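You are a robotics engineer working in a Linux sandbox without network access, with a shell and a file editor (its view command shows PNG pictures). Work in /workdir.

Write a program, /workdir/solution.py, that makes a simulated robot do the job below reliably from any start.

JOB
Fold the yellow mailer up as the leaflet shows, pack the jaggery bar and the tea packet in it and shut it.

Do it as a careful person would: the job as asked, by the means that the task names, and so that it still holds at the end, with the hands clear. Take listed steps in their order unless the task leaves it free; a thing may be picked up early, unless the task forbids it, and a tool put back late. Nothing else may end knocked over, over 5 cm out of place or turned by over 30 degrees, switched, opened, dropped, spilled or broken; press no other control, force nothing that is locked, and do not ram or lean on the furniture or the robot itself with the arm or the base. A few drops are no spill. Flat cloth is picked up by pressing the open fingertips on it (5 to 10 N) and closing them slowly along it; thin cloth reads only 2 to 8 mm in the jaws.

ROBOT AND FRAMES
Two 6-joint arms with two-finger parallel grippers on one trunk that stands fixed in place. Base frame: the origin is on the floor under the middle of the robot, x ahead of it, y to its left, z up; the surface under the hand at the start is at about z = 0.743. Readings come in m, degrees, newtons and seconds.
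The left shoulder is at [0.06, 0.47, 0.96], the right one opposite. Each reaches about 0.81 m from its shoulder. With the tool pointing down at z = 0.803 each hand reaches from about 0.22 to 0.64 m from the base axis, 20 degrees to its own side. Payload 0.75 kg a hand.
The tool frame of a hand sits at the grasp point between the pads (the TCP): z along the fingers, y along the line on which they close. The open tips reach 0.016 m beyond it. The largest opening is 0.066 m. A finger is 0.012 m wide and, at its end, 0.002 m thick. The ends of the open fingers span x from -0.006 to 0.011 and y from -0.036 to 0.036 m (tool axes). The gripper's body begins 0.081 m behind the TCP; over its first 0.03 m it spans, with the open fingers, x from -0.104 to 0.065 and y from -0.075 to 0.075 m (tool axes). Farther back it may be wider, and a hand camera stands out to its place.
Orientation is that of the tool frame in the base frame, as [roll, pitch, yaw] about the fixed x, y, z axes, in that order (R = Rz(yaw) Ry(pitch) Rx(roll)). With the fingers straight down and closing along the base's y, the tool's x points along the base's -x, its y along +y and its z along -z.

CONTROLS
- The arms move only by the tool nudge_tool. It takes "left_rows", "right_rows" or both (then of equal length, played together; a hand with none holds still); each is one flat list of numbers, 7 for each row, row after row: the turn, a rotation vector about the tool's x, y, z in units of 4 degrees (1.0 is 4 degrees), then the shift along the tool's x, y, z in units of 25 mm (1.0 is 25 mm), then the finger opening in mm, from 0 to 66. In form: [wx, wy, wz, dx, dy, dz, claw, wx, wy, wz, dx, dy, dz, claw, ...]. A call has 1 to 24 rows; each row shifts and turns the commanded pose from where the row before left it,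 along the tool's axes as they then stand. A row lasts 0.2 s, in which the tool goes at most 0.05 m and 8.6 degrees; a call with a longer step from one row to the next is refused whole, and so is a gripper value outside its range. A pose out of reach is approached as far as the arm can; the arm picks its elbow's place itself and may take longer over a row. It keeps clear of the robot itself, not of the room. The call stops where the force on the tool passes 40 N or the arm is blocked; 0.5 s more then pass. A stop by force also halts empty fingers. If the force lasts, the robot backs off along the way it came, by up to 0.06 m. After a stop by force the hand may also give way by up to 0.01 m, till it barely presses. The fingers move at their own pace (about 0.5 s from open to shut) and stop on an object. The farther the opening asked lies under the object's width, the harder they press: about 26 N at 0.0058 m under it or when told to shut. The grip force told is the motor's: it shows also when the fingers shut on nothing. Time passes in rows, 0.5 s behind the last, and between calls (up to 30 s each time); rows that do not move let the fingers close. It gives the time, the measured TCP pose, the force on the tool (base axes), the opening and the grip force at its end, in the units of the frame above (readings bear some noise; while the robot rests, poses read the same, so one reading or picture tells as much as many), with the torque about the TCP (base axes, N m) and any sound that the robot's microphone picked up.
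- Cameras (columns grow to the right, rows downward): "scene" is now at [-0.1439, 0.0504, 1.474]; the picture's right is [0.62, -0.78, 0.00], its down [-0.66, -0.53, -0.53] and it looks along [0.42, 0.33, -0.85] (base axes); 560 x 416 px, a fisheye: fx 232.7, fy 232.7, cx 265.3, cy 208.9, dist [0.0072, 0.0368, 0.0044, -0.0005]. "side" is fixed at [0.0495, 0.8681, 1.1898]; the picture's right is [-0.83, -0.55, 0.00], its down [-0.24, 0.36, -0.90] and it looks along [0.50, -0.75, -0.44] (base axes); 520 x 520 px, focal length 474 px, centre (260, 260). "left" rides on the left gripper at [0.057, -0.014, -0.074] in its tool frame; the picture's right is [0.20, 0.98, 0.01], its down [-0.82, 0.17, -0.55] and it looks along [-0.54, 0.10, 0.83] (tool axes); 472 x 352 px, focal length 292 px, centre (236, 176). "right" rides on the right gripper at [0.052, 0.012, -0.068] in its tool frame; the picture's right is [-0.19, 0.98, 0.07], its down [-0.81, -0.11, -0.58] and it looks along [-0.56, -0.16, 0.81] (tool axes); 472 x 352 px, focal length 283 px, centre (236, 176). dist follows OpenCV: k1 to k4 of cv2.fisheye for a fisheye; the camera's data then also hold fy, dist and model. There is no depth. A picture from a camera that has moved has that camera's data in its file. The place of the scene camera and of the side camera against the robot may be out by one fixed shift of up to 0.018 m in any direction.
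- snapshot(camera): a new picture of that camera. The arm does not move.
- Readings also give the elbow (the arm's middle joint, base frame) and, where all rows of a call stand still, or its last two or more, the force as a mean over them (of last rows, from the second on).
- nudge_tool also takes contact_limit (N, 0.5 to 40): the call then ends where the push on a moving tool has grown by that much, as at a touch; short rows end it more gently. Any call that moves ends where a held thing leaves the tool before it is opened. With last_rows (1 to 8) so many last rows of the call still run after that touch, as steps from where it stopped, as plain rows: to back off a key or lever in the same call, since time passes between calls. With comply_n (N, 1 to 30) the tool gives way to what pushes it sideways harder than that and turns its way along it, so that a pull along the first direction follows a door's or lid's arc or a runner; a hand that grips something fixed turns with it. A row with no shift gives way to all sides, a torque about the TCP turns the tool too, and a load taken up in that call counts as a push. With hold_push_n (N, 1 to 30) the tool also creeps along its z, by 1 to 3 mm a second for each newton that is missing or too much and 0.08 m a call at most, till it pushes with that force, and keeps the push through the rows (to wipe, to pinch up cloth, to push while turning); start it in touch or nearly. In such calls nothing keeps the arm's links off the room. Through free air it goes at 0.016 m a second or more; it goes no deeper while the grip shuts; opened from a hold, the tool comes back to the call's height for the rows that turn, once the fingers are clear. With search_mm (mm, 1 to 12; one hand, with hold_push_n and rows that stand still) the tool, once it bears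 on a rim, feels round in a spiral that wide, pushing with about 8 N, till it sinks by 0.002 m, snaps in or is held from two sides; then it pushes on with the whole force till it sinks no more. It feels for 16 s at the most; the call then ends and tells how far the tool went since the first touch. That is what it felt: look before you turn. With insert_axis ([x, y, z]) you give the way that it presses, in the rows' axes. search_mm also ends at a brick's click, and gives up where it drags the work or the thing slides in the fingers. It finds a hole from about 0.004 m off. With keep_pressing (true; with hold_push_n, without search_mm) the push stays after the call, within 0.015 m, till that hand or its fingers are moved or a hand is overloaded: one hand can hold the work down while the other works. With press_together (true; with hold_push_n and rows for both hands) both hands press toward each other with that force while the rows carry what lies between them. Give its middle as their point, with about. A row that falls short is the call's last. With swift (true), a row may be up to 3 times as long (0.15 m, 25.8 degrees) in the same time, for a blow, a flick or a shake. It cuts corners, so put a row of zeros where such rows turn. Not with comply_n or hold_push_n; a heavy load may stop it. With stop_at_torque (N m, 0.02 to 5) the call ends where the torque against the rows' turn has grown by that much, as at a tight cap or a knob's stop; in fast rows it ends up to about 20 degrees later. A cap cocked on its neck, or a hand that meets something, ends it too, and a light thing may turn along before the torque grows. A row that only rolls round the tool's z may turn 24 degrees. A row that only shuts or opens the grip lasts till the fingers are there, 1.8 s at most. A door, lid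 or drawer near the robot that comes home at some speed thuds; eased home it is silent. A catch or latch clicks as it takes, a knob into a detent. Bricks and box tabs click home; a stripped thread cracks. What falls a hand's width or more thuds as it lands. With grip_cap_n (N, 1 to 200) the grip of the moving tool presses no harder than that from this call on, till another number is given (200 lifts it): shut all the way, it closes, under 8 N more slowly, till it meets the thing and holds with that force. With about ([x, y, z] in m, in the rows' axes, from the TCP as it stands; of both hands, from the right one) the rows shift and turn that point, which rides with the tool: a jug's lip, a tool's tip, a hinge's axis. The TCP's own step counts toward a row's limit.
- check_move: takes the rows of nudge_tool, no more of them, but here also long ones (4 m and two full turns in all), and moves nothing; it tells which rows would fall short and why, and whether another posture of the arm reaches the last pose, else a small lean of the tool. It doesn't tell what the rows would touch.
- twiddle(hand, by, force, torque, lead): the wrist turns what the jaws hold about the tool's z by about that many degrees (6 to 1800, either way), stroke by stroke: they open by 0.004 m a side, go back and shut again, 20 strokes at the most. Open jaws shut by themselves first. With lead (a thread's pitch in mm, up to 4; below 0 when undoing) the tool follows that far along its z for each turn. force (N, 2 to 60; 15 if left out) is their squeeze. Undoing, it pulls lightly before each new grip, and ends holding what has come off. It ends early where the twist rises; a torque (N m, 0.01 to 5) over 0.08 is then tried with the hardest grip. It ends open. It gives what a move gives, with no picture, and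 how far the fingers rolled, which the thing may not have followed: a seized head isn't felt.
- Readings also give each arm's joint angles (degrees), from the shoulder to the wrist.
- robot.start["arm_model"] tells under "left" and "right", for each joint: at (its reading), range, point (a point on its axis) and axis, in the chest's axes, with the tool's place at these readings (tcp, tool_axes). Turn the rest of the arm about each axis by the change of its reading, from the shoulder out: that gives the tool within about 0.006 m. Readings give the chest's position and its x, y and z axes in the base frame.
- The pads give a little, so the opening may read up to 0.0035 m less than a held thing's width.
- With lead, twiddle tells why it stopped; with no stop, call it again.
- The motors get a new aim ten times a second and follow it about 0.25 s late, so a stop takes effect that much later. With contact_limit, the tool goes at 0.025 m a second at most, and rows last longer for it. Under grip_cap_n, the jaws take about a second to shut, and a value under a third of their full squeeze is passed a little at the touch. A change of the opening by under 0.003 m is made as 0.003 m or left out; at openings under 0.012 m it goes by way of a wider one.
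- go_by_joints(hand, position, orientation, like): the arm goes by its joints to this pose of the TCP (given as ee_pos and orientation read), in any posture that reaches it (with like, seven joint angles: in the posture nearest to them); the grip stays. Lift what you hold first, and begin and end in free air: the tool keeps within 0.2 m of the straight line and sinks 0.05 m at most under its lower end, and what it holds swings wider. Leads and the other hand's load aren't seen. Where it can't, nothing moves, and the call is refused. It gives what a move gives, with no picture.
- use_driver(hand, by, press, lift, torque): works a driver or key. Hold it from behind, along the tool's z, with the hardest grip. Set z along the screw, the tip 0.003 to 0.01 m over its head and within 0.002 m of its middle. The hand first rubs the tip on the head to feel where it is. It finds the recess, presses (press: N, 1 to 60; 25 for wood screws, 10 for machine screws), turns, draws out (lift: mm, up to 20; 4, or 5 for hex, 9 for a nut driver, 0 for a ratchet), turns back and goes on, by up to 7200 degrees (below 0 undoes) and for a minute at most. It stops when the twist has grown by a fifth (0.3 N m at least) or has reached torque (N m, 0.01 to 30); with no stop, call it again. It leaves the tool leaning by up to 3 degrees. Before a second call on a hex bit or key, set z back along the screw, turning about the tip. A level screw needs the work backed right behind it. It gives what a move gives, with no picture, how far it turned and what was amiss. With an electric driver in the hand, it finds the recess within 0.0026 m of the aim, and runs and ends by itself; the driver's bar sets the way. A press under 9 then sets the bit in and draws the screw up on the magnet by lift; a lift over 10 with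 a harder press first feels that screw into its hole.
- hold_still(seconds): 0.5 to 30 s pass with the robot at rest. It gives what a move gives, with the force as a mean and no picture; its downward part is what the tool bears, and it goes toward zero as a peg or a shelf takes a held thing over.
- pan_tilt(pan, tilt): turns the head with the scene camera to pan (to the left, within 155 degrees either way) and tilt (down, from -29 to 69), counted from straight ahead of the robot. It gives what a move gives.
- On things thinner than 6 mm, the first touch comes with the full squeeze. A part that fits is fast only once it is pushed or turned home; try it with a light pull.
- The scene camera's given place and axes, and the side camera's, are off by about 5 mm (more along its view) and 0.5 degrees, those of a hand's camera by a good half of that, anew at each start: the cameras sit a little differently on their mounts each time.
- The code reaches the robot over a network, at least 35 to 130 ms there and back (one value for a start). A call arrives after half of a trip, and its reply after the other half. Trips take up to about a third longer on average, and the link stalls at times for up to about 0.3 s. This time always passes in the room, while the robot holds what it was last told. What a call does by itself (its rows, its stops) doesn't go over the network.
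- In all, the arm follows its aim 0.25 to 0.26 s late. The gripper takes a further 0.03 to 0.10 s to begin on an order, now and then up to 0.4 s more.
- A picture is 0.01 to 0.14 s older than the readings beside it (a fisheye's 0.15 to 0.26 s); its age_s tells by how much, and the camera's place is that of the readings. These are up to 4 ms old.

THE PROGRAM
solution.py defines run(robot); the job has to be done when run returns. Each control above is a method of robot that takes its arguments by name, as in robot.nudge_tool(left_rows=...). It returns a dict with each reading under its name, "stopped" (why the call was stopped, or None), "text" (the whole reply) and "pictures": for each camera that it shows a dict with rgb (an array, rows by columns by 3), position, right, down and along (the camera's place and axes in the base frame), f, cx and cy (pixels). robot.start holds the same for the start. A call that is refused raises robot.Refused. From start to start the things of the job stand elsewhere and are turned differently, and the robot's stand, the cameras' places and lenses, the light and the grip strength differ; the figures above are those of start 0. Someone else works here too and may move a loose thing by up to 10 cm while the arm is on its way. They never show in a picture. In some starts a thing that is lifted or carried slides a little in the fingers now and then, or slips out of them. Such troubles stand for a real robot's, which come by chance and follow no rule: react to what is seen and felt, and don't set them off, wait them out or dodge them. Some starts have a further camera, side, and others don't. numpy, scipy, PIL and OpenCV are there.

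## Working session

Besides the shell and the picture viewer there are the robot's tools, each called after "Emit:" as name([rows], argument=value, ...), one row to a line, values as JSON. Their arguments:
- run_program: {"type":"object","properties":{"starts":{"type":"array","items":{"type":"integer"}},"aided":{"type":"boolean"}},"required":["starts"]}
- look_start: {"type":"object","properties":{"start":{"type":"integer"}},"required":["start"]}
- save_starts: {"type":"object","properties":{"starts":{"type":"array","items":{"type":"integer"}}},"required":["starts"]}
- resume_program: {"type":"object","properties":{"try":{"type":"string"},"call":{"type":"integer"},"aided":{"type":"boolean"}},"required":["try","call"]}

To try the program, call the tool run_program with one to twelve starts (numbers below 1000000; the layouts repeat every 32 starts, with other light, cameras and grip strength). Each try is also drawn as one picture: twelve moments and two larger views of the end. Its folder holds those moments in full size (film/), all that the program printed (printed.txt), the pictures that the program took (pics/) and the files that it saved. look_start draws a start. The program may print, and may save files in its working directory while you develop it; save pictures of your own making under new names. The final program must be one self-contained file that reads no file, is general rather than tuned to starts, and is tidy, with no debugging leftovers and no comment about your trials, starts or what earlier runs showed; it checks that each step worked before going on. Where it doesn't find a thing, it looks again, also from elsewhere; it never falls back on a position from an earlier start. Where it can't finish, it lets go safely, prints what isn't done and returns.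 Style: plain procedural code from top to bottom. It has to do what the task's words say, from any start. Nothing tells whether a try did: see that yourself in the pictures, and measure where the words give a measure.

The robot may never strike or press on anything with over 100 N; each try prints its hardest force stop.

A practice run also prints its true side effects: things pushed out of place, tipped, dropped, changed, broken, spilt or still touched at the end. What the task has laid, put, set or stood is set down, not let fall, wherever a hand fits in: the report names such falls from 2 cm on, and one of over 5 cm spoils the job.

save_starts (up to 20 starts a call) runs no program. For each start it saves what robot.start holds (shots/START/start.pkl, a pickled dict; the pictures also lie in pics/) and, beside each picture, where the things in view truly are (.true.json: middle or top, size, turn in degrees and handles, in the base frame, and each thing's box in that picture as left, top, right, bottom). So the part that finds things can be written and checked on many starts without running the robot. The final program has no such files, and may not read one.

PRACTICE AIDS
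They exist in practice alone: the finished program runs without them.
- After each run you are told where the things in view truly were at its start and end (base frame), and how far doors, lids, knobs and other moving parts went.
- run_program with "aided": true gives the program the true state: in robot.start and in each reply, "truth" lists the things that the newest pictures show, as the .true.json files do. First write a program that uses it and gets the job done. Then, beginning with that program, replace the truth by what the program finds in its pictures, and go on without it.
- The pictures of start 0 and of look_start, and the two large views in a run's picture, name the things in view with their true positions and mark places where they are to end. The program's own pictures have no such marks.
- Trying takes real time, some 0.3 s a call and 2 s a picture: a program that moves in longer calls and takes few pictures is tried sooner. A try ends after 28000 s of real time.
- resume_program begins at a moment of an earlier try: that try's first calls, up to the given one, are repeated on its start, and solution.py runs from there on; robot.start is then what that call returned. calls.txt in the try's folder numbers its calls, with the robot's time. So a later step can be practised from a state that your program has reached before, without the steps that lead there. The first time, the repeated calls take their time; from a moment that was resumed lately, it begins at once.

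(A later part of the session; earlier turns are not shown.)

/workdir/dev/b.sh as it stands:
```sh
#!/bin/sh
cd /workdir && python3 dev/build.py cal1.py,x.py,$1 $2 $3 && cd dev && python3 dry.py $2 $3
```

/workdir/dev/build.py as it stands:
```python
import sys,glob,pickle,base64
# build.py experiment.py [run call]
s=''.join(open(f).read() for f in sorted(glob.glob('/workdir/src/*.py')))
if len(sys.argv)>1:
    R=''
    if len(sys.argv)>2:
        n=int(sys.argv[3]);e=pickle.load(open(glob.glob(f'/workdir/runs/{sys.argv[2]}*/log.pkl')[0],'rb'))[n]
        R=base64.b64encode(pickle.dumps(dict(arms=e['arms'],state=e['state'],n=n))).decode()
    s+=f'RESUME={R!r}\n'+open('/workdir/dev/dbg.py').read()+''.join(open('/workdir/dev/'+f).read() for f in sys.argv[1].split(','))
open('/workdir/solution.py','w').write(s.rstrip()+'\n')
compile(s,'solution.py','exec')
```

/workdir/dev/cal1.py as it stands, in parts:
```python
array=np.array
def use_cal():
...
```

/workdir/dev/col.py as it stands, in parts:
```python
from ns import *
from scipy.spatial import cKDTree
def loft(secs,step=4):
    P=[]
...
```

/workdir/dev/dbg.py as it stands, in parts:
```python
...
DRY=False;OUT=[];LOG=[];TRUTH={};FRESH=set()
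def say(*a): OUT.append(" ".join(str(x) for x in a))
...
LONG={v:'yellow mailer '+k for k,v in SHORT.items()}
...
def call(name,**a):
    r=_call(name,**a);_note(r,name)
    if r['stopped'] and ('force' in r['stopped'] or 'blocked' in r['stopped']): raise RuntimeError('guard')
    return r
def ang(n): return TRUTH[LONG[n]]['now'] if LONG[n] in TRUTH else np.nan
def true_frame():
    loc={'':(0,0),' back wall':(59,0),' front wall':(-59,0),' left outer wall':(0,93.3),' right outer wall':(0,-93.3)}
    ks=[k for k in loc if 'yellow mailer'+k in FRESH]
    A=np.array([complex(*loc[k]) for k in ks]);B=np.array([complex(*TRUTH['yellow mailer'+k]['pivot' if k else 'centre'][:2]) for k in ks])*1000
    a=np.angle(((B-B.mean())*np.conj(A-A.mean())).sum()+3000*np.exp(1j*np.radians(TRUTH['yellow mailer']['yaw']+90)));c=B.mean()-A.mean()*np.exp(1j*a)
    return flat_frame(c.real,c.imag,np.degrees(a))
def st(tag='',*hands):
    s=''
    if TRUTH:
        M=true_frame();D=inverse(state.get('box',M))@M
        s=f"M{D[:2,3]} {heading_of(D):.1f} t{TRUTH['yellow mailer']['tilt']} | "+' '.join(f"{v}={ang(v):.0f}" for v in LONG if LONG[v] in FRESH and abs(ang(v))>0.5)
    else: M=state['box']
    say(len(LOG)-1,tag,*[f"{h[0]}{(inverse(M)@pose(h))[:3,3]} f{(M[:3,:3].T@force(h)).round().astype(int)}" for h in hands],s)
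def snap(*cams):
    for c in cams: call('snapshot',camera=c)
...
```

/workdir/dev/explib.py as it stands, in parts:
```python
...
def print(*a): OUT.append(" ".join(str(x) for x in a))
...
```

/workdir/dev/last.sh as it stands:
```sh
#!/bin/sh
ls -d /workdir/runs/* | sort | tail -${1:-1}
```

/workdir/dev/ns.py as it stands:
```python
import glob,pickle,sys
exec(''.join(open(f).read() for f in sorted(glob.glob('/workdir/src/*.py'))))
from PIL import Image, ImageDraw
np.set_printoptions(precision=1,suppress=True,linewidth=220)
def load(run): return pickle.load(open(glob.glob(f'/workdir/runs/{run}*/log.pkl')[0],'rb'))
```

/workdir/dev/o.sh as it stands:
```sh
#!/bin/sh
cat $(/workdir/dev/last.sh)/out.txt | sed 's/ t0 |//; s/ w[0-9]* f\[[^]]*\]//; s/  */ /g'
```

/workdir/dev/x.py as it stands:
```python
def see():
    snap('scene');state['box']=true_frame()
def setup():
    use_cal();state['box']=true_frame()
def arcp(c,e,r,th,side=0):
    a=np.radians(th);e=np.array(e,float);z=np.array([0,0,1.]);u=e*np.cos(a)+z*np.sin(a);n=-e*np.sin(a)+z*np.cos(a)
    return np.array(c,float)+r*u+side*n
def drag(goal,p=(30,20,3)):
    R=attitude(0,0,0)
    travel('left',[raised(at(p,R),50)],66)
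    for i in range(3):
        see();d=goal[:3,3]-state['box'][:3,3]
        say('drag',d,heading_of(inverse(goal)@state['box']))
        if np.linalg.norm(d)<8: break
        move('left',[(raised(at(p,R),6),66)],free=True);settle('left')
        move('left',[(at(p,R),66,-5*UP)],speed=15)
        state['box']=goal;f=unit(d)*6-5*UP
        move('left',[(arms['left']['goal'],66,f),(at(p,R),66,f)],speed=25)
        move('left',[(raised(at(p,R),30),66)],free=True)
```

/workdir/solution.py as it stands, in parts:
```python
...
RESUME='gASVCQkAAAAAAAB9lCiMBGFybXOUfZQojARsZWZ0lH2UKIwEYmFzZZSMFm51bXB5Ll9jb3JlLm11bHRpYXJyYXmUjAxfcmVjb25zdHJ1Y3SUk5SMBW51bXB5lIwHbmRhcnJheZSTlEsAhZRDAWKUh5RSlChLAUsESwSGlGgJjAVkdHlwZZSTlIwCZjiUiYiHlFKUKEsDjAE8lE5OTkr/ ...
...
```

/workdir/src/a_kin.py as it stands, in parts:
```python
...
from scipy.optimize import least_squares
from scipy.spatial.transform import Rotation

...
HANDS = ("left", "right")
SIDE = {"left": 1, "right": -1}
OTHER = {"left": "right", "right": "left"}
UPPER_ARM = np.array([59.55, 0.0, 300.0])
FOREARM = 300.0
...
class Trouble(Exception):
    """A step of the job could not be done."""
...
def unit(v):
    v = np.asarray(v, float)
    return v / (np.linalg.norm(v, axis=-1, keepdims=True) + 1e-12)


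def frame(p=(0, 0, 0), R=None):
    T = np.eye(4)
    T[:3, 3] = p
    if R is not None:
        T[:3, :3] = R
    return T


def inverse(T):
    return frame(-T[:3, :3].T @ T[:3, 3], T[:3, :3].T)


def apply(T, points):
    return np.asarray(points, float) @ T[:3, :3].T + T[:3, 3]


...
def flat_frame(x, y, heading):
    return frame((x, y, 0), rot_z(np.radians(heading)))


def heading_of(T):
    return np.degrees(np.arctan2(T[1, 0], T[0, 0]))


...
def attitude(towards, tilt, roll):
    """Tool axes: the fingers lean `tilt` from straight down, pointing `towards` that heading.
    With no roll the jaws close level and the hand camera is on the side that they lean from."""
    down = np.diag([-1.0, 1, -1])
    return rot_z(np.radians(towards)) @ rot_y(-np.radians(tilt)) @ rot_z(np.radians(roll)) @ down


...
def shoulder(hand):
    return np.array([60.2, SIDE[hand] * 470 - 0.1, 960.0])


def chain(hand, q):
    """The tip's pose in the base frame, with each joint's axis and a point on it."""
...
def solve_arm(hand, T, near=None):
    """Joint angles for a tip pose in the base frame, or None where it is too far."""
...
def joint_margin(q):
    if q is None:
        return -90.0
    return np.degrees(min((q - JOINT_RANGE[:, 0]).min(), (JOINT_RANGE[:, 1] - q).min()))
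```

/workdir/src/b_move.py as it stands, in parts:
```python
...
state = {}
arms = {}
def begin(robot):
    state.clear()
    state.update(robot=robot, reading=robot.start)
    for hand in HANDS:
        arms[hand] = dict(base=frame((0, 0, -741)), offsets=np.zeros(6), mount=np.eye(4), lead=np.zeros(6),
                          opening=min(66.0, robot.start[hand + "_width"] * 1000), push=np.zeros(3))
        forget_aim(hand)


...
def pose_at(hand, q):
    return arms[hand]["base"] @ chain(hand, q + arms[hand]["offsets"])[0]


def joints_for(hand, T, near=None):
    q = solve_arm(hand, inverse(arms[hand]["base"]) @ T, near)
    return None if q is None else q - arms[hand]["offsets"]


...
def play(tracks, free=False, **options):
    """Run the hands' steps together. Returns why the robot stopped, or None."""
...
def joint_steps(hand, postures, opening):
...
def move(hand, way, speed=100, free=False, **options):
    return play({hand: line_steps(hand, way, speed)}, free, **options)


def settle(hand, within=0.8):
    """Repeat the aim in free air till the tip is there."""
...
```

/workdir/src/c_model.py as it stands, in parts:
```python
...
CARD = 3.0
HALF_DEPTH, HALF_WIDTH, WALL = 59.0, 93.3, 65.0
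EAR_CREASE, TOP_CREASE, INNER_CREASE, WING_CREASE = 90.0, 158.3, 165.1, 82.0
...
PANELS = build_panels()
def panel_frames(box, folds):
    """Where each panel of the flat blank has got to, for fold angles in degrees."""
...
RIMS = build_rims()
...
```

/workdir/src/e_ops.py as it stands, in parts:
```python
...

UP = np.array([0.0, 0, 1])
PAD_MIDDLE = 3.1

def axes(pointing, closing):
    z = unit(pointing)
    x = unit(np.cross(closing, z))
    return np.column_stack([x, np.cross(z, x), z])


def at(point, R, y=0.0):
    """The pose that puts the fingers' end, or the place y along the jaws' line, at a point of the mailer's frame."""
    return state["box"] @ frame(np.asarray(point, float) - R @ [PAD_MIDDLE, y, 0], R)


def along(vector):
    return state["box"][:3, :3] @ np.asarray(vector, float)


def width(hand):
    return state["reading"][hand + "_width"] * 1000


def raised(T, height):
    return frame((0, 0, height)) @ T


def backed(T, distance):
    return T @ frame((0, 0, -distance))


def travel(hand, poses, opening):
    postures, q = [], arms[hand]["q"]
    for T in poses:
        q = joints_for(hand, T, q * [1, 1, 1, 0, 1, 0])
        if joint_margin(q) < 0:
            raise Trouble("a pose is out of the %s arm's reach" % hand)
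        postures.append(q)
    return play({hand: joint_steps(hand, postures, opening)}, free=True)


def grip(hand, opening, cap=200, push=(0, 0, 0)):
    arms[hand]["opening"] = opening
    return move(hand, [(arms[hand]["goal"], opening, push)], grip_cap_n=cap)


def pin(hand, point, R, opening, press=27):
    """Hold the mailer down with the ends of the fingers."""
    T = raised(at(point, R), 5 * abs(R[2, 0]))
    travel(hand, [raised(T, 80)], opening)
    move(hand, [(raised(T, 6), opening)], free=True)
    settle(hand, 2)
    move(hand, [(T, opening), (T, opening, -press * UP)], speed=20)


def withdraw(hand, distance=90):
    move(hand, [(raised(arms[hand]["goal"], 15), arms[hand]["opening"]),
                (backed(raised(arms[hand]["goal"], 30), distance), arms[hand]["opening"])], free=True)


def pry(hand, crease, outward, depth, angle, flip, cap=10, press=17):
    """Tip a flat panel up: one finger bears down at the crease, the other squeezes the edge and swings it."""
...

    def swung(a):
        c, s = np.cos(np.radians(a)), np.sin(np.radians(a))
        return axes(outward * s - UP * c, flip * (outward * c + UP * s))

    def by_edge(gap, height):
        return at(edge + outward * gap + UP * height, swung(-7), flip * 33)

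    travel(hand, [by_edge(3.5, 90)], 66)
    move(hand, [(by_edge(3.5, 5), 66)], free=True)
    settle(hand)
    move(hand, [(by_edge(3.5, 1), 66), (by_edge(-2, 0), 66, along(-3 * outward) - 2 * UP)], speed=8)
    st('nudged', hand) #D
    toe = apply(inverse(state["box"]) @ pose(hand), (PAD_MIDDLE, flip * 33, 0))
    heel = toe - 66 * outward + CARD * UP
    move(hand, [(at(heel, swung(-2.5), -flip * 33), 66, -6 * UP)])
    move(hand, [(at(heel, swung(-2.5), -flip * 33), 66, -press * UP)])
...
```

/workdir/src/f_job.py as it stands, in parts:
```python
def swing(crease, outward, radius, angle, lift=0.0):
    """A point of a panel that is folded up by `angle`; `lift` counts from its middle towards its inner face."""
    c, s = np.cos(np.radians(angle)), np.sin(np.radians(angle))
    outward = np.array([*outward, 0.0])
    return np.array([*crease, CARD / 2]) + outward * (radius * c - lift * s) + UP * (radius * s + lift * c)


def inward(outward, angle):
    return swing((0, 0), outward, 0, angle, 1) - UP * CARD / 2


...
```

View /tmp/m.png

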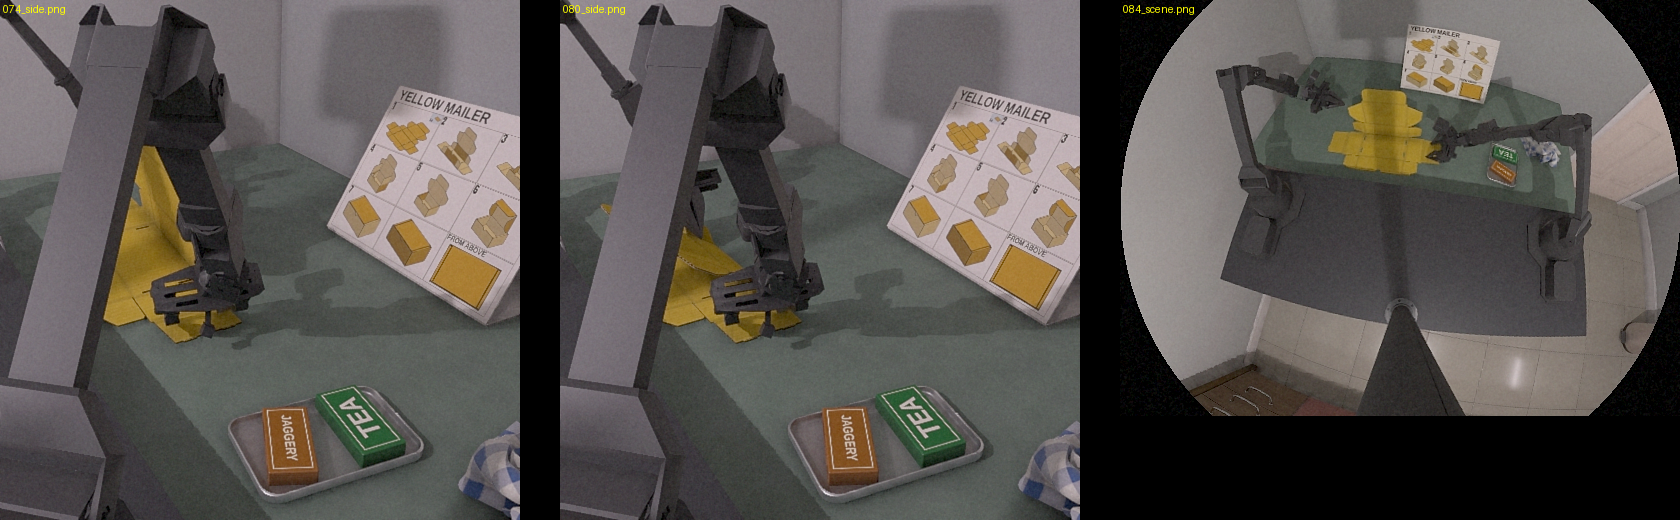

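```bash
cd /workdir; cat >> src/f_job.py <<'EOF'


def lift_front(y=-45, tilt=42):
    R = attitude(0, tilt, 90)
    low = -np.sign(R[2, 1])

    def chisel(angle, radius, push=0):
        point = swing((-HALF_DEPTH, y), (-1, 0), radius, angle, -CARD / 2)
        return at(point + UP, R, low * 15), 30, along(push * inward((-1, 0), max(angle, 30)))

    travel("left", [raised(chisel(0, 74)[0], 70)], 30)
    pin("right", (-18, -85, CARD), attitude(80, 52, 0), 66, press=40)
    see() #D
    move("left", [(raised(chisel(0, 74)[0], 4), 30)], free=True)
    settle("left")
    move("left", [(chisel(0, 72)[0], 30, -1.5 * UP), (chisel(0, 56)[0], 30, along((2, 0, -1.5)))], speed=15)
    st('seated', 'left', 'right') #D
    for angles in ((4, 8, 12, 16, 20), (25, 30, 35, 40, 45, 50), (55, 60, 65, 70), (75, 80, 85, 90), (95, 100, 105, 110)):
        move("left", [chisel(a, np.interp(a, (0, 70), (56, 48)), np.interp(a, (0, 90), (4, 7))) for a in angles], speed=40)
        st(angles[-1], 'left') #D
    move("left", [chisel(a, 50) for a in (90, 70, 55, 45)] + [(backed(chisel(45, 50)[0], 40), 30)], free=True)
EOF
cat > dev/e3.py <<'EOF'
def main():
    def pusher(angle, y=72, push=0):
        radius = np.interp(angle, (100, 120, 140, 155), (135, 100, 68, 52))
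        R = attitude(-90, np.interp(angle, (100, 160), (72, 45)), 0)
        point = swing((HALF_DEPTH, y), (1, 0), radius, angle, -3 - 3 * abs(np.cos(np.radians(angle))))
        return at(point, R), 0, along(push * inward((1, 0), angle))
    move('left',[pusher(142,push=6)]);snap('side');st('over','left')
    call("hold_still", seconds=10)
    move("left", [pusher(a) for a in range(130, 65, -10)] + [pusher(70, 170)], speed=80, free=True)
    withdraw('right');snap('side');st('back done')
    state['folds']={'back':80}
    drag(flat_frame(460,170,0),(-20,0,3));see();st('dragged')
    pry('left',(-59,0),(-1,0),54.5,30,1,cap=14,press=22);see();st('pried')
    lift_front();see();st('front')
EOF
dev/b.sh e3.py 035 56
```

```text
drag:621 l fp:Lback ear -1; rail:Lwing -1; fp:Lwing -1; motor:Lwing -1; dummy:lid -1; dummy:tuck -1; dummy:Lwing -0; motor:lid 2; motor:tuck 5; wrist:Lwing 3
drag:626 l dummy:lid -1; dummy:tuck -1; motor:lid 8
drag:627 l dummy:lid -1
drag:629 l dummy:lid -1
drag:630 l dummy:lid -1; dummy:tuck -1
pry:462 l fm:lid -1; rail:lid 0; motor:lid 2; motor:tuck 6; dummy:lid -1; dummy:tuck -1
lift_front:538 l dummy:platform 17; rail:platform 10; fp:platform 32
lift_front:541 l fp:platform 11; rail:platform 0; motor:platform 7; dummy:platform 8; wrist:platform 13; cam:platform 33
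lift_front:543 l fp:platform 12; cam:platform 32; rail:platform 0; motor:platform 6; dummy:platform 7; wrist:platform 9
lift_front:546 l fp:platform 29; rail:platform 0; motor:platform 20; dummy:platform 21; wrist:platform 13
lift_front:548 l rail:platform 2
dry time 84
```

```bash
cd /workdir; cat > src/d_plan.py <<'EOF'

# ---------------------------------------------------------------- keeping clear

FINGER_BALLS = np.array([[3, 1, -3, 4], [1.5, 4, -15, 8], [0, 7, -30, 12], [-3, 11, -47, 16], [-3, 15, -70, 22]])
BODY_BALLS = np.array([[-10, y, -108, 25] for y in (-56, -28, 0, 28, 56)]
                      + [[53, 0, -98, 22], [-88, 0, -135, 32], [-50, 0, -145, 28]]
                      + [[0, 0, z, 36] for z in (-150, -185, -220)])
PLATFORM_EDGE, PLATFORM_TOP = 165.0, 90.0


def build_sheets():
    grid = np.mgrid[-124:300:7, -231:232:7].reshape(2, -1).T.astype(float)
    sheets = {}
    for name, (_, _, _, outline) in PANELS.items():
        inside = [p for p in grid if cv2.pointPolygonTest(outline[:, :2].astype(np.float32), tuple(p), False) > 0]
        sheets[name] = np.vstack([RIMS[name][0]] + [(*p, CARD / 2) for p in inside])
    return sheets


SHEETS = build_sheets()


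def mailer_points(box, folds):
    return np.vstack([apply(T, SHEETS[name]) for name, T in panel_frames(box, folds).items()])


def arm_balls(hand, q, opening):
    """Centres and radii of balls that cover the hand and the forearm."""
    tip, _, joints = chain(hand, q + arms[hand]["offsets"])
    finger = FINGER_BALLS + [0, opening / 2, 0, 0]
    balls = np.vstack([finger, finger * [1, -1, 1, 1], BODY_BALLS])
    centres = np.vstack([apply(tip, balls[:, :3]), np.linspace(joints[3], joints[2], 7)[1:]])
    return apply(arms[hand]["base"], centres), np.r_[balls[:, 3], [32] * 6]


def platform_gap(centres, radii):
    return (np.hypot(np.maximum(centres[:, 0] - PLATFORM_EDGE, 0), np.maximum(centres[:, 2] - PLATFORM_TOP, 0))
            - radii).min() - 25


def plan_path(hand, goal, opening):
    """Postures that lead to `goal` clear of the mailer, the other arm, the robot and the things on the table."""
    things = cKDTree(np.vstack([mailer_points(state["box"], state["folds"]), *state["obstacles"]]))
    other = OTHER[hand]
    other_centres, other_radii = arm_balls(other, arms[other]["q"], arms[other]["opening"])

    def gaps(q):
        centres, radii = arm_balls(hand, q, max(opening, arms[hand]["opening"]))
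        apart = np.linalg.norm(centres[:, None] - other_centres, axis=2) - radii[:, None] - other_radii
        return np.minimum([(things.query(centres)[0] - radii).min() - 18, apart.min() - 30,
                           (centres[:, 2] - radii).min() - 20, platform_gap(centres, radii) - 5], 0)

    def ways_out(q):
        T = pose_at(hand, q)
        home = unit((shoulder(hand) - T[:3, 3]) * [1, 1, 0])
        shifts = [-60 * T[:3, 2], -140 * T[:3, 2], 70 * UP, 150 * UP, 100 * home + 50 * UP, 130 * home + 150 * UP,
                  (0, 130 * SIDE[hand], 60), 100 * home + (290 - T[2, 3]) * UP]
        return [p for p in (joints_for(hand, frame(shift) @ T, q) for shift in shifts) if joint_margin(p) > 2]

    start = arms[hand]["q"]
    outs, ins = ways_out(start), ways_out(goal)
    nodes = [start, goal, *outs, *ins]
    allowed = [gaps(start) - 2, gaps(goal) - 2]
    checked = {}

    def intrusion(a, b):
        if (a, b) not in checked:
            count = int(np.degrees(np.abs(nodes[b] - nodes[a]) @ [1, 1, 1, 0.3, 0.4, 0.2]) / 3) + 2
            limit = np.min([np.zeros(4)] + [allowed[i] for i in (a, b) if i < 2], axis=0)
            checked[a, b] = max((limit - gaps(q)).max() for q in np.linspace(nodes[a], nodes[b], count))
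        return max(checked[a, b], 0)

    firsts = [[]] + [[2 + i] for i in range(len(outs))]
    lasts = [[]] + [[2 + len(outs) + i] for i in range(len(ins))]
    paths = sorted(([0, *a, *b, 1] for a in firsts for b in lasts),
                   key=lambda path: sum(np.linalg.norm(nodes[b] - nodes[a]) for a, b in zip(path, path[1:])))
    clear = next((path for path in paths if not any(intrusion(a, b) for a, b in zip(path, path[1:]))), None)
    best = clear or min(paths, key=lambda path: sum(intrusion(a, b) for a, b in zip(path, path[1:])))
    if not clear: say('  no clear path', hand, [round(intrusion(a, b)) for a, b in zip(best, best[1:])]) #D
    return [nodes[i] for i in best[1:]]


def first_posture(hand, poses):
    """The posture at the first pose from which the arm follows them all best, and its least joint margin."""
    best = (None, -90.0)
    for near in (None, np.radians([0, 0, 90, 0, -900, 0])):
        postures = [joints_for(hand, poses[0], near)]
        for T in poses[1:]:
            postures.append(None if postures[-1] is None else joints_for(hand, T, postures[-1]))
        margin = min(joint_margin(q) for q in postures)
        if margin > 0 and any(np.abs(b - a).max() > 2.5 for a, b in zip(postures, postures[1:])):
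            margin = -1.0
        if margin > best[1]:
            best = (postures[0], margin)
        if margin > 3:
            break
    return best


def travel(hand, poses, opening):
    """Go through free air to the first of the poses, ready for the rest of them."""
    goal, margin = first_posture(hand, poses)
    if margin < 0:
        raise Trouble("a pose is out of the %s arm's reach" % hand)
    return play({hand: joint_steps(hand, plan_path(hand, goal, opening), opening)}, free=True)


EOF
python3 - <<'EOF'
import re
p='/workdir/src/e_ops.py';s=open(p).read()
s=s[:s.index('def travel')]+s[s.index('def grip'):]
s=s.replace('UP = np.array([0.0, 0, 1])\n','')
s=s.replace('travel(hand, [raised(T, 80)], opening)','travel(hand, [raised(T, 30), T], opening)').replace('travel(hand, [by_edge(3.5, 90)], 66)','travel(hand, [by_edge(3.5, 35)], 66)')
open(p,'w').write(s)
p='/workdir/src/a_kin.py';s=open(p).read()
s=s.replace('from scipy.spatial.transform','from scipy.spatial import cKDTree\nfrom scipy.spatial.transform').replace('UPPER_ARM =','UP = np.array([0.0, 0, 1])\nUPPER_ARM =')
open(p,'w').write(s)
p='/workdir/src/b_move.py';s=open(p).read()
s=s.replace('reading=robot.start)','reading=robot.start, folds={}, obstacles=[])')
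open(p,'w').write(s)
p='/workdir/src/f_job.py';s=open(p).read()
s=s.replace('raised(chisel(0, 74)[0], 70)','raised(chisel(0, 74)[0], 35)')
open(p,'w').write(s)
EOF
cat > dev/x.py <<'EOF'
PN={'F':'front','B':'back','lid':'lid','tuck':'tuck',**{a+k:s+' '+v for a,s in zip('LR',HANDS) for k,v in dict(o='outer',t='top',i='inner',fe='front ear',be='back ear',w='wing').items()}}
def see(cam='scene',**dry):
    if DRY: state['folds'].update({PN[k]:v for k,v in dry.items()});return
    snap(cam);state['box']=true_frame()
    state['folds'].update({PN[k]:v for k,v in dry.items()});state['folds'].update({PN[k]:ang(k) for k in PN if LONG[k] in FRESH})
def setup():
    use_cal();state['box']=true_frame()
def drag(goal,p=(30,20,3),R=attitude(0,0,0)):
    travel('left',[raised(at(p,R),30)],66)
    for i in range(3):
        see();d=goal[:3,3]-state['box'][:3,3]
        say('drag',d,heading_of(inverse(goal)@state['box']))
        if np.linalg.norm(d)<8: break
        move('left',[(raised(at(p,R),6),66)],free=True);settle('left')
        move('left',[(at(p,R),66,-5*UP)],speed=15)
        state['box']=goal;f=unit(d)*6-5*UP
        move('left',[(arms['left']['goal'],66,f),(at(p,R),66,f)],speed=25)
        move('left',[(raised(at(p,R),30),66)],free=True)
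EOF
sed -i 's/drag(flat_frame(460,170,0),(-20,0,3))/drag(flat_frame(465,170,0),(-20,0,3),attitude(-60,12,0))/' dev/e3.py
dev/b.sh e3.py 035 56
```

```text
dry time 72
```

Emit:
resume_program(try="035_start1", call=56, aided=true)

```text
start 1: the program ran to its end; ended at 211 s after 61 calls; force stops 0; side effects: tea mailer is still touched; tea mailer right side is still touched; picture: runs/036_start1/film.png
truly, at the start (base frame, m): yellow mailer middle [0.332, -0.007, 0.744], turned -81.0 degrees; jaggery bar middle [0.347, -0.326, 0.756], turned -119.0 degrees; yellow mailer inside top [0.336, -0.007, 0.745], turned -81.0 degrees; tea packet middle [0.431, -0.342, 0.757], turned 80.0 degrees; yellow mailer back wall middle [0.423, 0.007, 0.744], turned to -0.0 degrees (shut 90.0, open 0.0); parcel tray middle [0.389, -0.334, 0.749], turned -100.0 degrees; yellow mailer left outer wall middle [0.313, 0.117, 0.744], turned to -0.0 degrees (shut 90.0, open 0.0); yellow mailer left back ear middle [0.404, 0.121, 0.744], turned to 0.0 degrees (shut 90.0, open 0.0); yellow mailer right inner wall middle [0.362, -0.202, 0.744], turned to 0.0 degrees (shut 90.0, open 0.0); yellow mailer front wall middle [0.242, -0.021, 0.744], turned to 0.0 degrees (shut 90.0, open 0.0); yellow mailer left wall top middle [0.308, 0.153, 0.744], turned to 0.0 degrees (shut 90.0, open 0.0); yellow mailer right wall top middle [0.357, -0.167, 0.744], turned to 0.0 degrees (shut 90.0, open 0.0); yellow mailer left front ear middle [0.226, 0.094, 0.744], turned to -0.0 degrees (shut 90.0, open 0.0); yellow mailer lid middle [0.512, 0.02, 0.744], turned to -0.0 degrees (shut 90.0, open 0.0); yellow mailer right back ear middle [0.439, -0.109, 0.744], turned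 to 0.0 degrees (shut 90.0, open 0.0); yellow mailer right outer wall middle [0.351, -0.132, 0.744], turned to -0.0 degrees (shut 90.0, open 0.0)
truly, at the end (base frame, m): yellow mailer middle [0.481, 0.161, 0.744], turned -99.0 degrees; jaggery bar middle [0.347, -0.326, 0.756], turned -119.0 degrees; yellow mailer inside top [0.484, 0.16, 0.745], turned -99.0 degrees; tea packet middle [0.431, -0.342, 0.757], turned 80.0 degrees; yellow mailer right outer wall middle [0.461, 0.036, 0.744], turned to 0.1 degrees (shut 90.0, open 0.0); yellow mailer right front ear middle [0.381, 0.059, 0.764], turned to -4.8 degrees (shut 90.0, open 0.0); yellow mailer right wall top middle [0.455, 0.001, 0.744], turned to -0.2 degrees (shut 90.0, open 0.0); yellow mailer right back ear middle [0.528, 0.035, 0.774], turned to -0.7 degrees (shut 90.0, open 0.0); yellow mailer front wall middle [0.4, 0.173, 0.767], turned to 45.3 degrees (shut 90.0, open 0.0); yellow mailer right inner wall middle [0.449, -0.034, 0.744], turned to 0.2 degrees (shut 90.0, open 0.0); yellow mailer back wall middle [0.547, 0.15, 0.775], turned to 75.6 degrees (shut 90.0, open 0.0); yellow mailer right lid wing middle [0.552, 0.042, 0.863], turned to 0.0 degrees (shut 90.0, open 0.0); yellow mailer lid middle [0.568, 0.146, 0.863], turned to 0.4 degrees (shut 90.0, open 0.0); yellow mailer left front ear middle [0.419, 0.288, 0.766], turned to 0.0 degrees (shut 90.0, open 0.0); yellow mailer left outer wall middle [0.5, 0.285, 0.744], turned to 0.0 degrees (shut 90.0, open 0.0); yellow mailer left back ear middle [0.565, 0.265, 0.774], turned to -0.7 degrees (shut 90.0, open 0.0)
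truly, parts that move: yellow mailer back wall turns from 90 (shut) to 0 (open) degrees: -0 at the start, -0 to 142.9 on the way, 75.6 at the end; yellow mailer left outer wall turns from 90 (shut) to 0 (open) degrees: -0 at the start, -0.2 to 0.1 on the way, 0 at the end; yellow mailer left back ear turns from 90 (shut) to 0 (open) degrees: 0 at the start, -14.3 to 0.1 on the way, -0.7 at the end; yellow mailer right inner wall turns from 90 (shut) to 0 (open) degrees: 0 at the start, 0 to 3.7 on the way, 0.2 at the end; yellow mailer front wall turns from 90 (shut) to 0 (open) degrees: 0 at the start, 0 to 89.3 on the way, 45.3 at the end; yellow mailer left wall top turns from 90 (shut) to 0 (open) degrees: 0 at the start, 0 to 0 on the way, 0 at the end; yellow mailer right wall top turns from 90 (shut) to 0 (open) degrees: 0 at the start, -0.6 to 4.4 on the way, -0.2 at the end; yellow mailer left front ear turns from 90 (shut) to 0 (open) degrees: -0 at the start, -0 to -0 on the way, 0 at the end
```

```bash
cd /workdir; dev/o.sh
```

```text
58 over l[10.8 69. 51.2] f[ 1 1 11] M[1. 0.3] -0.6 B=140 lid=2 Rt=-1 Ri=1 Lbe=-5 Rfe=1 Rbe=-5 Lw=11
62 back done M[-0.7 -2.1] -0.3 lid=1 Lbe=-1 Rfe=1 Rbe=-1 Lw=11
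drag [72.8 10.2 0. ] -0.3194508965400971
drag [14. 7.6 0. ] 0.622833412184692
drag [-1.2 2.2 0. ] 0.19503287527586133
84 dragged M[0. 0.] -0.0 B=78 lid=1 Lbe=-1 Rfe=1 Rbe=-1 Lw=11
90 nudged l[-82.6 3.6 3.5] f[-3 2 2] M[5.8 0.2] -0.2 B=78 lid=1 Lbe=-1 Rfe=1 Rbe=-1
93 pry w63.3 l[-82.8 3.6 0.4] f[ 1 -2 23] M[5.8 0.2] -0.2 B=78 lid=1 Lbe=-1 Rfe=1 Rbe=-1
94 pried w34.5 l[-70.7 3.6 10.6] f[ 0 1 17] M[ 7. -0.2] 0.1 F=8 B=77 lid=1 Lbe=-1 Rfe=1 Rbe=-1
97 pried M[0. 0.] -0.0 F=7 B=75 Lbe=-1 Rfe=1 Lw=11
110 seated l[-104. -41.4 10.5] f[-4 3 5] r[-16.6 -84.1 9.6] f[ 2 3 19] M[0. 0.] -0.0 F=8 B=75 Lbe=-1 Rfe=1 Rbe=-1
111 20 l[-97.3 -39.5 29.7] f[-3 2 -6] M[0. 0.] -0.0 F=26 B=75 Lbe=-1 Rfe=1 Rbe=-1
112 50 l[-82. -40. 49.6] f[-6 2 -5] M[ 0.4 -0.2] 0.0 F=49 B=75 Lbe=-1 Rfe=-5 Rbe=-1
113 70 l[-75.2 -39.8 55.8] f[-6 -1 -7] M[11.9 -4.8] -3.8 F=59 B=76 Lbe=-1 Rfe=-9 Rbe=-1
114 90 l[-62.9 -38.8 61.7] f[-8 3 1] M[21.1 -8.3] -7.3 F=76 B=76 Lbe=-1 Rfe=-18 Rbe=-1
115 110 l[-50.5 -39.2 58.5] f[-11 4 5] M[21.9 -8.6] -8.0 F=89 B=76 Lbe=-1 Rfe=-42 Rbe=-1
117 front M[0. 0.] 0.0 F=45 B=76 Lbe=-1 Rfe=-5 Rbe=-1
```

```bash
cd /workdir
cat >> src/f_job.py <<'EOF'


def on_front(hand, angle, y, lean, radius=36):
    """The jaws round the front wall, leaning in its plane towards the hand's own side."""
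    up = swing((0, 0), (-1, 0), 1, angle) - UP * CARD / 2
    pointing = -up * np.cos(np.radians(lean)) - SIDE[hand] * np.sin(np.radians(lean)) * np.array([0, 1, 0])
    return at(swing((-HALF_DEPTH, y), (-1, 0), radius, angle), axes(pointing, SIDE[hand] * inward((-1, 0), angle)))


def hold_front(hand, y, lean):
    angle = state["folds"]["front"]
    way = [on_front(hand, a, y, lean) for a in np.linspace(angle, 90, 6)]
    travel(hand, [on_front(hand, angle, y, lean, 85), *way], 30)
    settle(hand, 2)
    move(hand, [(way[0], 30)], speed=60, free=True)
    grip(hand, 0)
    move(hand, [(T, 0) for T in way])


def carry(hand, goal, height=8):
    held = inverse(state["box"]) @ arms[hand]["goal"]
    move(hand, [(raised(state["box"] @ held, height), 0), (raised(goal @ held, height), 0), (goal @ held, 0)])
    state["box"] = goal


def fold_ear(hand, side, wall):
    s, out = SIDE[side], {"front": -1, "back": 1}[wall]
    R = attitude(-90 * s, 70, 0)
    lean = state["folds"][wall]

    def finger(angle, radius=38, opening=66):
        a = np.radians(angle)
        point = swing((out * HALF_DEPTH, s * (EAR_CREASE + radius * np.cos(a))), (out, 0), 43,
                      np.interp(angle, (0, 60), (lean, 90)), radius * np.sin(a))
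        return at(point, R, -out * s * opening / 2), opening

    way = [finger(a) for a in range(-20, 141, 20)]
    travel(hand, [backed(way[0][0], 45)] + [T for T, _ in way], 66)
    move(hand, way[:1], free=True)
    move(hand, way[1:6], speed=50)
    st('ear 80', hand) #D
    move(hand, way[6:], speed=50)
    st('ear 140', hand) #D
    shut = at((out * (HALF_DEPTH - 2), s * 60, 44), R)
    move(hand, [(shut, 14)], speed=25)
    grip(hand, 0, 20)
    st(f'ear shut w{width(hand):.1f}', hand) #D
    move(hand, [(shut, 40), (backed(shut, 25), 66), (backed(shut, 75), 66)], speed=70, free=True)
EOF
cat > dev/e3.py <<'EOF'
def main():
    withdraw('right');see()
    hold_front('right',-45,50);see(F=90);st('held','right')
    carry('right',flat_frame(400,170,0));st('carried','right');see()
    fold_ear('left','left','back');see(Lbe=95);st('be')
    fold_ear('left','left','front');see(Lfe=95);st('fe')
EOF
dev/b.sh e3.py 036 116
```

```text
hold_front:659 r sing(460, 169, -1) 2; fp:Rfront ear -1; fp:table -25; rail:table -56; cam:table -10; dummy:platform 0; wrist:platform 0; fore:platform 0; wrist:table -13; motor:table -0; motor:platform 17; dummy:table 7; joint(460, 169, -1) 4
hold_front:661 r fp:table -31; cam:table -16; rail:table -62; motor:table -7; motor:platform 26; dummy:table 1; dummy:platform 0; wrist:table -19; wrist:platform 0; fore:platform 0; joint(460, 169, -1) 2; cam:Rfront ear 5
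hold_front:662/grip:531 r fp:front -1; fp:Rfront ear -0; fp:table -16; fm:front -1; fm:Rfront ear -1; cam:Rfront ear 5; cam:table -16; rail:table -62; motor:table -7; dummy:table 1; dummy:platform 4; wrist:table -19; wrist:platform 4; fore:platform 9; joint(460, 169, -1) 2
hold_front:663 r fp:front -1; fp:Rfront ear -1; fp:table -16; fm:front -1; fm:Rfront ear -1; cam:Rfront ear 3; cam:table -16; rail:table -62; motor:table -7; dummy:table 1; dummy:platform 4; wrist:table -19; wrist:platform 4; fore:platform 9; joint(460, 169, -1) 2; fm:other fp 14; dummy:other rail 7; fp:other fp 14; dummy:other fp 7; dummy:other cam 0; fm:other fm 16; sing(460, 169, -1) 9; jump -32; fp:other fm 16
carry:668 r fp:front -1; fp:Rfront ear 2; fm:front -1; fm:Rfront ear 2; fp:other fm 10; fm:other fm 10; rail:other cam 2; dummy:other rail 8; fp:other fp 4; fm:other fp 6; motor:other cam 15
fold_ear:684 l fp:other fp 17; fm:other dummy 1; rail:other dummy 14; sing(400, 170, 0) 2; joint(400, 170, 0) -1
fold_ear:685 l fm:Lback ear 0; joint(400, 170, 0) -4; fp:Lfront ear 2
fold_ear:686 l fm:Lback ear -1; fp:Lfront ear -0; joint(400, 170, 0) -2
fold_ear:688 l rail:Lwing 4; dummy:Lwing 4; joint(400, 170, 0) 4
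fold_ear:691 l rail:Lwing 4; dummy:Lwing 4; fp:back -1; fp:lid -1; fp:Lback ear -1; fp:Lwing -1; joint(400, 170, 0) 4
fold_ear:692/grip:531 l fp:back -1; fp:Lback ear -1; fp:Lwing -1; rail:Lwing 4; dummy:Lwing 7; fp:front 0; fp:Lfront ear 0; fm:front -1; fm:Lfront ear -1; joint(400, 170, 0) 6
fold_ear:694 l fp:back 0; fp:lid -1; fp:Lback ear 1; fp:Lwing -1; rail:Lwing 4; dummy:Lwing 7; joint(400, 170, 0) 6
dry time 57
```

```bash
cd /workdir; python3 - <<'EOF'
p='dev/x.py';s=open(p).read()
s=s.replace("if DRY: state['folds']","if DRY and state.get('seen')==len(RESUME): state['folds']").replace("snap(cam);state['box']=true_frame()","snap(cam);state['box']=true_frame();state['seen']=len(RESUME) if DRY else -1")
open(p,'w').write(s)
EOF
cd dev; cat > /tmp/t.py <<'EOF'
from ns import *
np.set_printoptions(precision=0,suppress=True)
for h in(-90,-75,-60):
  for t in (55,70):
    for p in((500,340,43),(460,230,43),(300,340,43)):
        print(h,t,p,np.degrees(solve_arm('left',frame((0,0,741))@frame(p,attitude(h,t,0)))),np.degrees(solve_arm('left',frame((0,0,741))@frame(p,attitude(h,t,180)))))
EOF
PYTHONPATH=. python3 /tmp/t.py; cd ..; dev/b.sh e3.py 036 116 | head -5
```

```text
hold_front:659 r fp:other cam 1; dummy:other wrist 1; fp:other fp 1; fm:other fm 1; rail:other cam 0; motor:other cam 1; dummy:other cam 1; wrist:other cam 14
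hold_front:661 r fp:other fp 0; fm:other fm 0; rail:other cam 2; motor:other cam 1; dummy:other rail 0; wrist:other cam 10; rail:other fp 17; dummy:other motor 0; cam:Rfront ear 3; dummy:other fp 0
hold_front:662/grip:531 r fp:front -1; fp:Rfront ear -1; fm:front -1; fm:Rfront ear -0; cam:Rfront ear 3; fp:other fp 9; fm:other fm 12; motor:other cam 16; dummy:other fp 0
hold_front:663 r fp:front -1; fp:Rfront ear -1; fm:front -1; fm:Rfront ear -0; cam:Rfront ear 3; fp:other fp 8; fm:other fm 12; motor:other cam 16; dummy:other fp 0; dummy:other fm 0; sing(481, 161, -9) 7; fp:other fm 11; joint(481, 161, -9) 1; jump -29; dummy:other rail 1
carry:668 r fp:front -1; fp:Rfront ear 2; fm:front -1; fm:Rfront ear 2; fp:other fm 8; rail:other cam 1; dummy:other rail 8; fp:other fp 1; fm:other fp 4; motor:other cam 12Traceback (most recent call last):
  File "/tmp/t.py", line 1, in <module>
    from ns import *
  File "/workdir/dev/ns.py", line 2, in <module>
    exec(''.join(open(f).read() for f in sorted(glob.glob('/workdir/src/*.py'))))
    ~~~~^^^^^^^^^^^^^^^^^^^^^^^^^^^^^^^^^^^^^^^^^^^^^^^^^^^^^^^^^^^^^^^^^^^^^^^^^
  File "<string>", line 2, in <module>
ModuleNotFoundError: No module named 'cv2'
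```

```bash
cd /workdir/dev; echo $PYTHONPATH; python3 - < /tmp/t.py
```

```text
-90 55 (500, 340, 43) [  -6.   43.   97.   62.   67. -136.] [-6. 43. 97. 62. 67. 44.]
-90 55 (460, 230, 43) [   9.   39.  107.   75.   57. -138.] [  9.  39. 107.  75.  57.  42.]
-90 55 (300, 340, 43) [ -11.   26.  143.   72.   58. -167.] [-11.  26. 143.  72.  58.  13.]
-90 70 (500, 340, 43) [  -9.   51.   93.   71.   79. -144.] [-9. 51. 93. 71. 79. 36.]
-90 70 (460, 230, 43) [   5.   47.  105.   85.   70. -150.] [  5.  47. 105.  85.  70.  30.]
-90 70 (300, 340, 43) [ -17.   39.  138.   72.   71. -177.] [-17.  39. 138.  72.  71.   3.]
-75 55 (500, 340, 43) [  -6.   38.  109.   76.   57. -140.] [ -6.  38. 109.  76.  57.  40.]
-75 55 (460, 230, 43) [  11.   35.  117.   94.   48. -145.] [ 11.  35. 117.  94.  48.  35.]
-75 55 (300, 340, 43) [ -12.   25.  152.   91.   55. -176.] [-12.  25. 152.  91.  55.   4.]
-75 70 (500, 340, 43) [ -10.   46.  107.   85.   70. -151.] [-10.  46. 107.  85.  70.  29.]
-75 70 (460, 230, 43) [   7.   43.  117.  104.   64. -159.] [  7.  43. 117. 104.  64.  21.]
-75 70 (300, 340, 43) [-19.  39. 148.  88.  70. 173.] [-19.  39. 148.  88.  70.  -7.]
-60 55 (500, 340, 43) [  -4.   34.  119.   95.   48. -147.] [ -4.  34. 119.  95.  48.  33.]
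-60 55 (460, 230, 43) [  16.   32.  126.  119.   41. -156.] [ 16.  32. 126. 119.  41.  24.]
-60 55 (300, 340, 43) [ -9.  25. 160. 115.  57. 174.] [ -9.  25. 160. 115.  57.  -6.]
-60 70 (500, 340, 43) [  -8.   42.  119.  105.   64. -161.] [ -8.  42. 119. 105.  64.  19.]
-60 70 (460, 230, 43) [  12.   40.  127.  128.   62. -169.] [ 12.  40. 127. 128.  62.  11.]
-60 70 (300, 340, 43) [-18.  43. 157. 108.  75. 160.] [-18.  43. 157. 108.  75. -20.]
```

```bash
cd /workdir; python3 - <<'EOF'
p='src/f_job.py';s=open(p).read()
s=s.replace("axes(pointing, SIDE[hand] * inward((-1, 0), angle))","axes(pointing, -SIDE[hand] * inward((-1, 0), angle))")
s=s.replace("R = attitude(-90 * s, 70, 0)\n    lean","R = attitude(-90 * s, 70, 0) if wall == \"back\" else attitude(-90 * s, 50, 180)\n    lean")
s=s.replace("at(point, R, -out * s * opening / 2), opening","at(point, R, -out * np.sign(R[0, 1]) * opening / 2), opening")
open(p,'w').write(s)
EOF
cat > dev/e3.py <<'EOF'
def main():
    withdraw('right');see();travel('left',[at((-40,200,100),attitude(-90,40,90))],66)
    hold_front('right',-45,48);see(F=90);st('held','right')
    carry('right',flat_frame(400,170,0));st('carried','right');see()
    fold_ear('left','left','back');see(Lbe=95);st('be')
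    fold_ear('left','left','front');see(Lfe=95);st('fe');snap('right','left')
EOF
dev/b.sh e3.py 036 116
```

```text
hold_front:661 r rail:table 1
hold_front:662/grip:531 r fp:front -1; fp:Rfront ear -1; fm:front -1; fm:Rfront ear -1; rail:table 1
hold_front:663 r fp:front -1; fp:Rfront ear -1; fm:front -1; fm:Rfront ear -1; rail:table 1; sing(481, 161, -9) 2
carry:668 r fp:front -1; fp:Rfront ear -1; fm:front -1; fm:Rfront ear -1
fold_ear:685 l fm:Lback ear 0; fm:Lfront ear 3
fold_ear:686 l fm:Lback ear -1; fm:Lfront ear -0
fold_ear:688 l dummy:Lwing 4; rail:Lwing 4
fold_ear:691 l rail:Lwing 4; dummy:Lwing 4; fp:back -1; fp:lid -1; fp:Lback ear -1; fp:Lwing -1
fold_ear:692/grip:531 l fp:back -1; fp:Lback ear -1; fp:Lwing -1; rail:Lwing 4; dummy:Lwing 6; fp:front -1; fp:Lfront ear -1; fm:front 0; fm:Lfront ear 0
fold_ear:694 l fp:back 0; fp:lid -1; fp:Lback ear 1; fp:Lwing -1; rail:Lwing 4; dummy:Lwing 6
dry time 57
```

```bash
cd /workdir; sed -i 's/    angle = state\["folds"\]\["front"\]/    angle = max(state["folds"]["front"], 51)/' src/f_job.py; dev/b.sh e3.py 036 116 | tail -1
```

```text
dry time 57
```

Emit:
resume_program(try="036_start1", call=116, aided=true)

```text
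start 1: the program ran to its end; ended at 271 s after 33 calls; force stops 0; side effects: tea mailer front is still touched; picture: runs/037_start1/film.png
truly, at the start (base frame, m): yellow mailer middle [0.332, -0.007, 0.744], turned -81.0 degrees; jaggery bar middle [0.347, -0.326, 0.756], turned -119.0 degrees; yellow mailer inside top [0.336, -0.007, 0.745], turned -81.0 degrees; tea packet middle [0.431, -0.342, 0.757], turned 80.0 degrees; yellow mailer back wall middle [0.423, 0.007, 0.744], turned to -0.0 degrees (shut 90.0, open 0.0); parcel tray middle [0.389, -0.334, 0.749], turned -100.0 degrees; yellow mailer left outer wall middle [0.313, 0.117, 0.744], turned to -0.0 degrees (shut 90.0, open 0.0); yellow mailer left back ear middle [0.404, 0.121, 0.744], turned to 0.0 degrees (shut 90.0, open 0.0); yellow mailer right inner wall middle [0.362, -0.202, 0.744], turned to 0.0 degrees (shut 90.0, open 0.0); yellow mailer front wall middle [0.242, -0.021, 0.744], turned to 0.0 degrees (shut 90.0, open 0.0); yellow mailer left wall top middle [0.308, 0.153, 0.744], turned to 0.0 degrees (shut 90.0, open 0.0); yellow mailer right wall top middle [0.357, -0.167, 0.744], turned to 0.0 degrees (shut 90.0, open 0.0); yellow mailer left front ear middle [0.226, 0.094, 0.744], turned to -0.0 degrees (shut 90.0, open 0.0); yellow mailer lid middle [0.512, 0.02, 0.744], turned to -0.0 degrees (shut 90.0, open 0.0); yellow mailer right back ear middle [0.439, -0.109, 0.744], turned to 0.0 degrees (shut 90.0, open 0.0); yellow mailer right outer wall middle [0.351, -0.132, 0.744], turned to -0.0 degrees (shut 90.0, open 0.0)
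truly, at the end (base frame, m): yellow mailer middle [0.399, 0.173, 0.745], turned -89.0 degrees; jaggery bar middle [0.347, -0.326, 0.756], turned -119.0 degrees; yellow mailer inside top [0.403, 0.173, 0.747], turned -89.0 degrees; tea packet middle [0.431, -0.342, 0.757], turned 80.0 degrees; yellow mailer front wall middle [0.338, 0.172, 0.778], turned to 86.9 degrees (shut 90.0, open 0.0); yellow mailer right front ear middle [0.335, 0.056, 0.775], turned to -12.1 degrees (shut 90.0, open 0.0); yellow mailer left front ear middle [0.363, 0.263, 0.779], turned to 88.5 degrees (shut 90.0, open 0.0); yellow mailer right outer wall middle [0.401, 0.047, 0.744], turned to 0.7 degrees (shut 90.0, open 0.0); yellow mailer left outer wall middle [0.397, 0.299, 0.745], turned to -1.8 degrees (shut 90.0, open 0.0); yellow mailer left wall top middle [0.396, 0.335, 0.745], turned to 1.2 degrees (shut 90.0, open 0.0); yellow mailer right wall top middle [0.402, 0.011, 0.744], turned to 0.1 degrees (shut 90.0, open 0.0); yellow mailer left inner wall middle [0.395, 0.37, 0.745], turned to 1.2 degrees (shut 90.0, open 0.0); yellow mailer back wall middle [0.464, 0.174, 0.777], turned to 80.0 degrees (shut 90.0, open 0.0); yellow mailer right back ear middle [0.466, 0.058, 0.774], turned to -1.4 degrees (shut 90.0, open 0.0); yellow mailer left back ear middle [0.458, 0.29, 0.777], turned to 7.2 degrees (shut 90.0, open 0.0); yellow mailer left lid wing middle [0.474, 0.279, 0.868], turned to 10.7 degrees (shut 90.0, open 0.0)
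truly, parts that move: yellow mailer back wall turns from 90 (shut) to 0 (open) degrees: -0 at the start, -0 to 142.9 on the way, 80 at the end; yellow mailer left outer wall turns from 90 (shut) to 0 (open) degrees: -0 at the start, -6.4 to 0.1 on the way, -1.8 at the end; yellow mailer left back ear turns from 90 (shut) to 0 (open) degrees: 0 at the start, -14.3 to 20.7 on the way, 7.2 at the end; yellow mailer right inner wall turns from 90 (shut) to 0 (open) degrees: 0 at the start, 0 to 0.6 on the way, 0.2 at the end; yellow mailer front wall turns from 90 (shut) to 0 (open) degrees: 0 at the start, 0 to 89.3 on the way, 86.9 at the end; yellow mailer left wall top turns from 90 (shut) to 0 (open) degrees: 0 at the start, 0 to 4.6 on the way, 1.2 at the end; yellow mailer right wall top turns from 90 (shut) to 0 (open) degrees: 0 at the start, -0.6 to 0.1 on the way, 0.1 at the end; yellow mailer left front ear turns from 90 (shut) to 0 (open) degrees: -0 at the start, -0 to 172 on the way, 88.5 at the end
```

```bash
cd /workdir; dev/o.sh
```

```text
128 held r[-60.8 -46.7 36.7] f[-3 -5 3] M[0. 0.] -0.0 t2 | F=85 B=75 Ro=1 Lbe=-1 Rfe=-12 Rbe=-1
129 carried r[-61.3 -46.4 36.5] f[-2 -3 3] M[3.8 0.4] -0.3 t2 | F=85 B=75 Ro=1 Lbe=-1 Rfe=-12 Rbe=-1 Lw=11
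133 ear 80 l[ 72.6 105.3 54.3] f[11 10 -2] M[-4. 1.6] 0.1 t2 | F=89 B=110 Lo=-6 Lt=4 Ro=2 Lbe=21 Rfe=-12 Rbe=-1 Lw=11 Rw=-1
134 ear 140 l[84.8 67.6 53.5] f[3 9 6] M[-4.8 2. ] 0.8 t2 | F=88 B=118 lid=-10 Lo=-6 Lt=5 Ro=2 Lbe=14 Rfe=-12 Rbe=-1 Lw=11 Rw=-11
136 ear shut w0.0 l[66.7 54.9 47.6] f[ 4 -1 -4] M[-5.8 3. ] 1.6 t1 | F=88 B=104 Lo=-2 Lt=1 Ro=1 Lbe=12 Rfe=-12 Rbe=-1 Lw=11 Rw=-1
138 be M[0. 0.] -0.0 t1 | F=87 B=85 Lo=-2 Lt=1 Li=1 Ro=1 Lbe=7 Rfe=-12 Rbe=-1 Lw=11
142 ear 80 l[-68.8 101.1 39.8] f[-3 1 1] M[ 7.6 -5.9] -3.5 t1 | F=87 B=81 Lo=-2 Lt=1 Li=1 Ro=1 Lfe=76 Lbe=7 Rfe=-10 Rbe=-1
143 ear 140 l[-74.6 65.1 43.6] f[ 5 0 -4] M[ 6.8 -5. ] -2.5 t1 | F=87 B=81 Lo=-2 Lt=1 Li=1 Ro=1 Lfe=147 Lbe=7 Rfe=-12 Rbe=-1
145 ear shut w6.3 l[-59.6 63.2 41.1] f[1 0 1] M[ 2.9 -2.1] -0.7 t1 | F=87 B=80 Lo=-2 Lt=1 Li=1 Ro=1 Lfe=172 Lbe=7 Rfe=-12 Rbe=-1 Lw=11
147 fe M[0. 0.] 0.0 t1 | F=87 B=80 Lo=-2 Lt=1 Li=1 Ro=1 Lfe=88 Lbe=7 Rfe=-12 Rbe=-1 Lw=11
```

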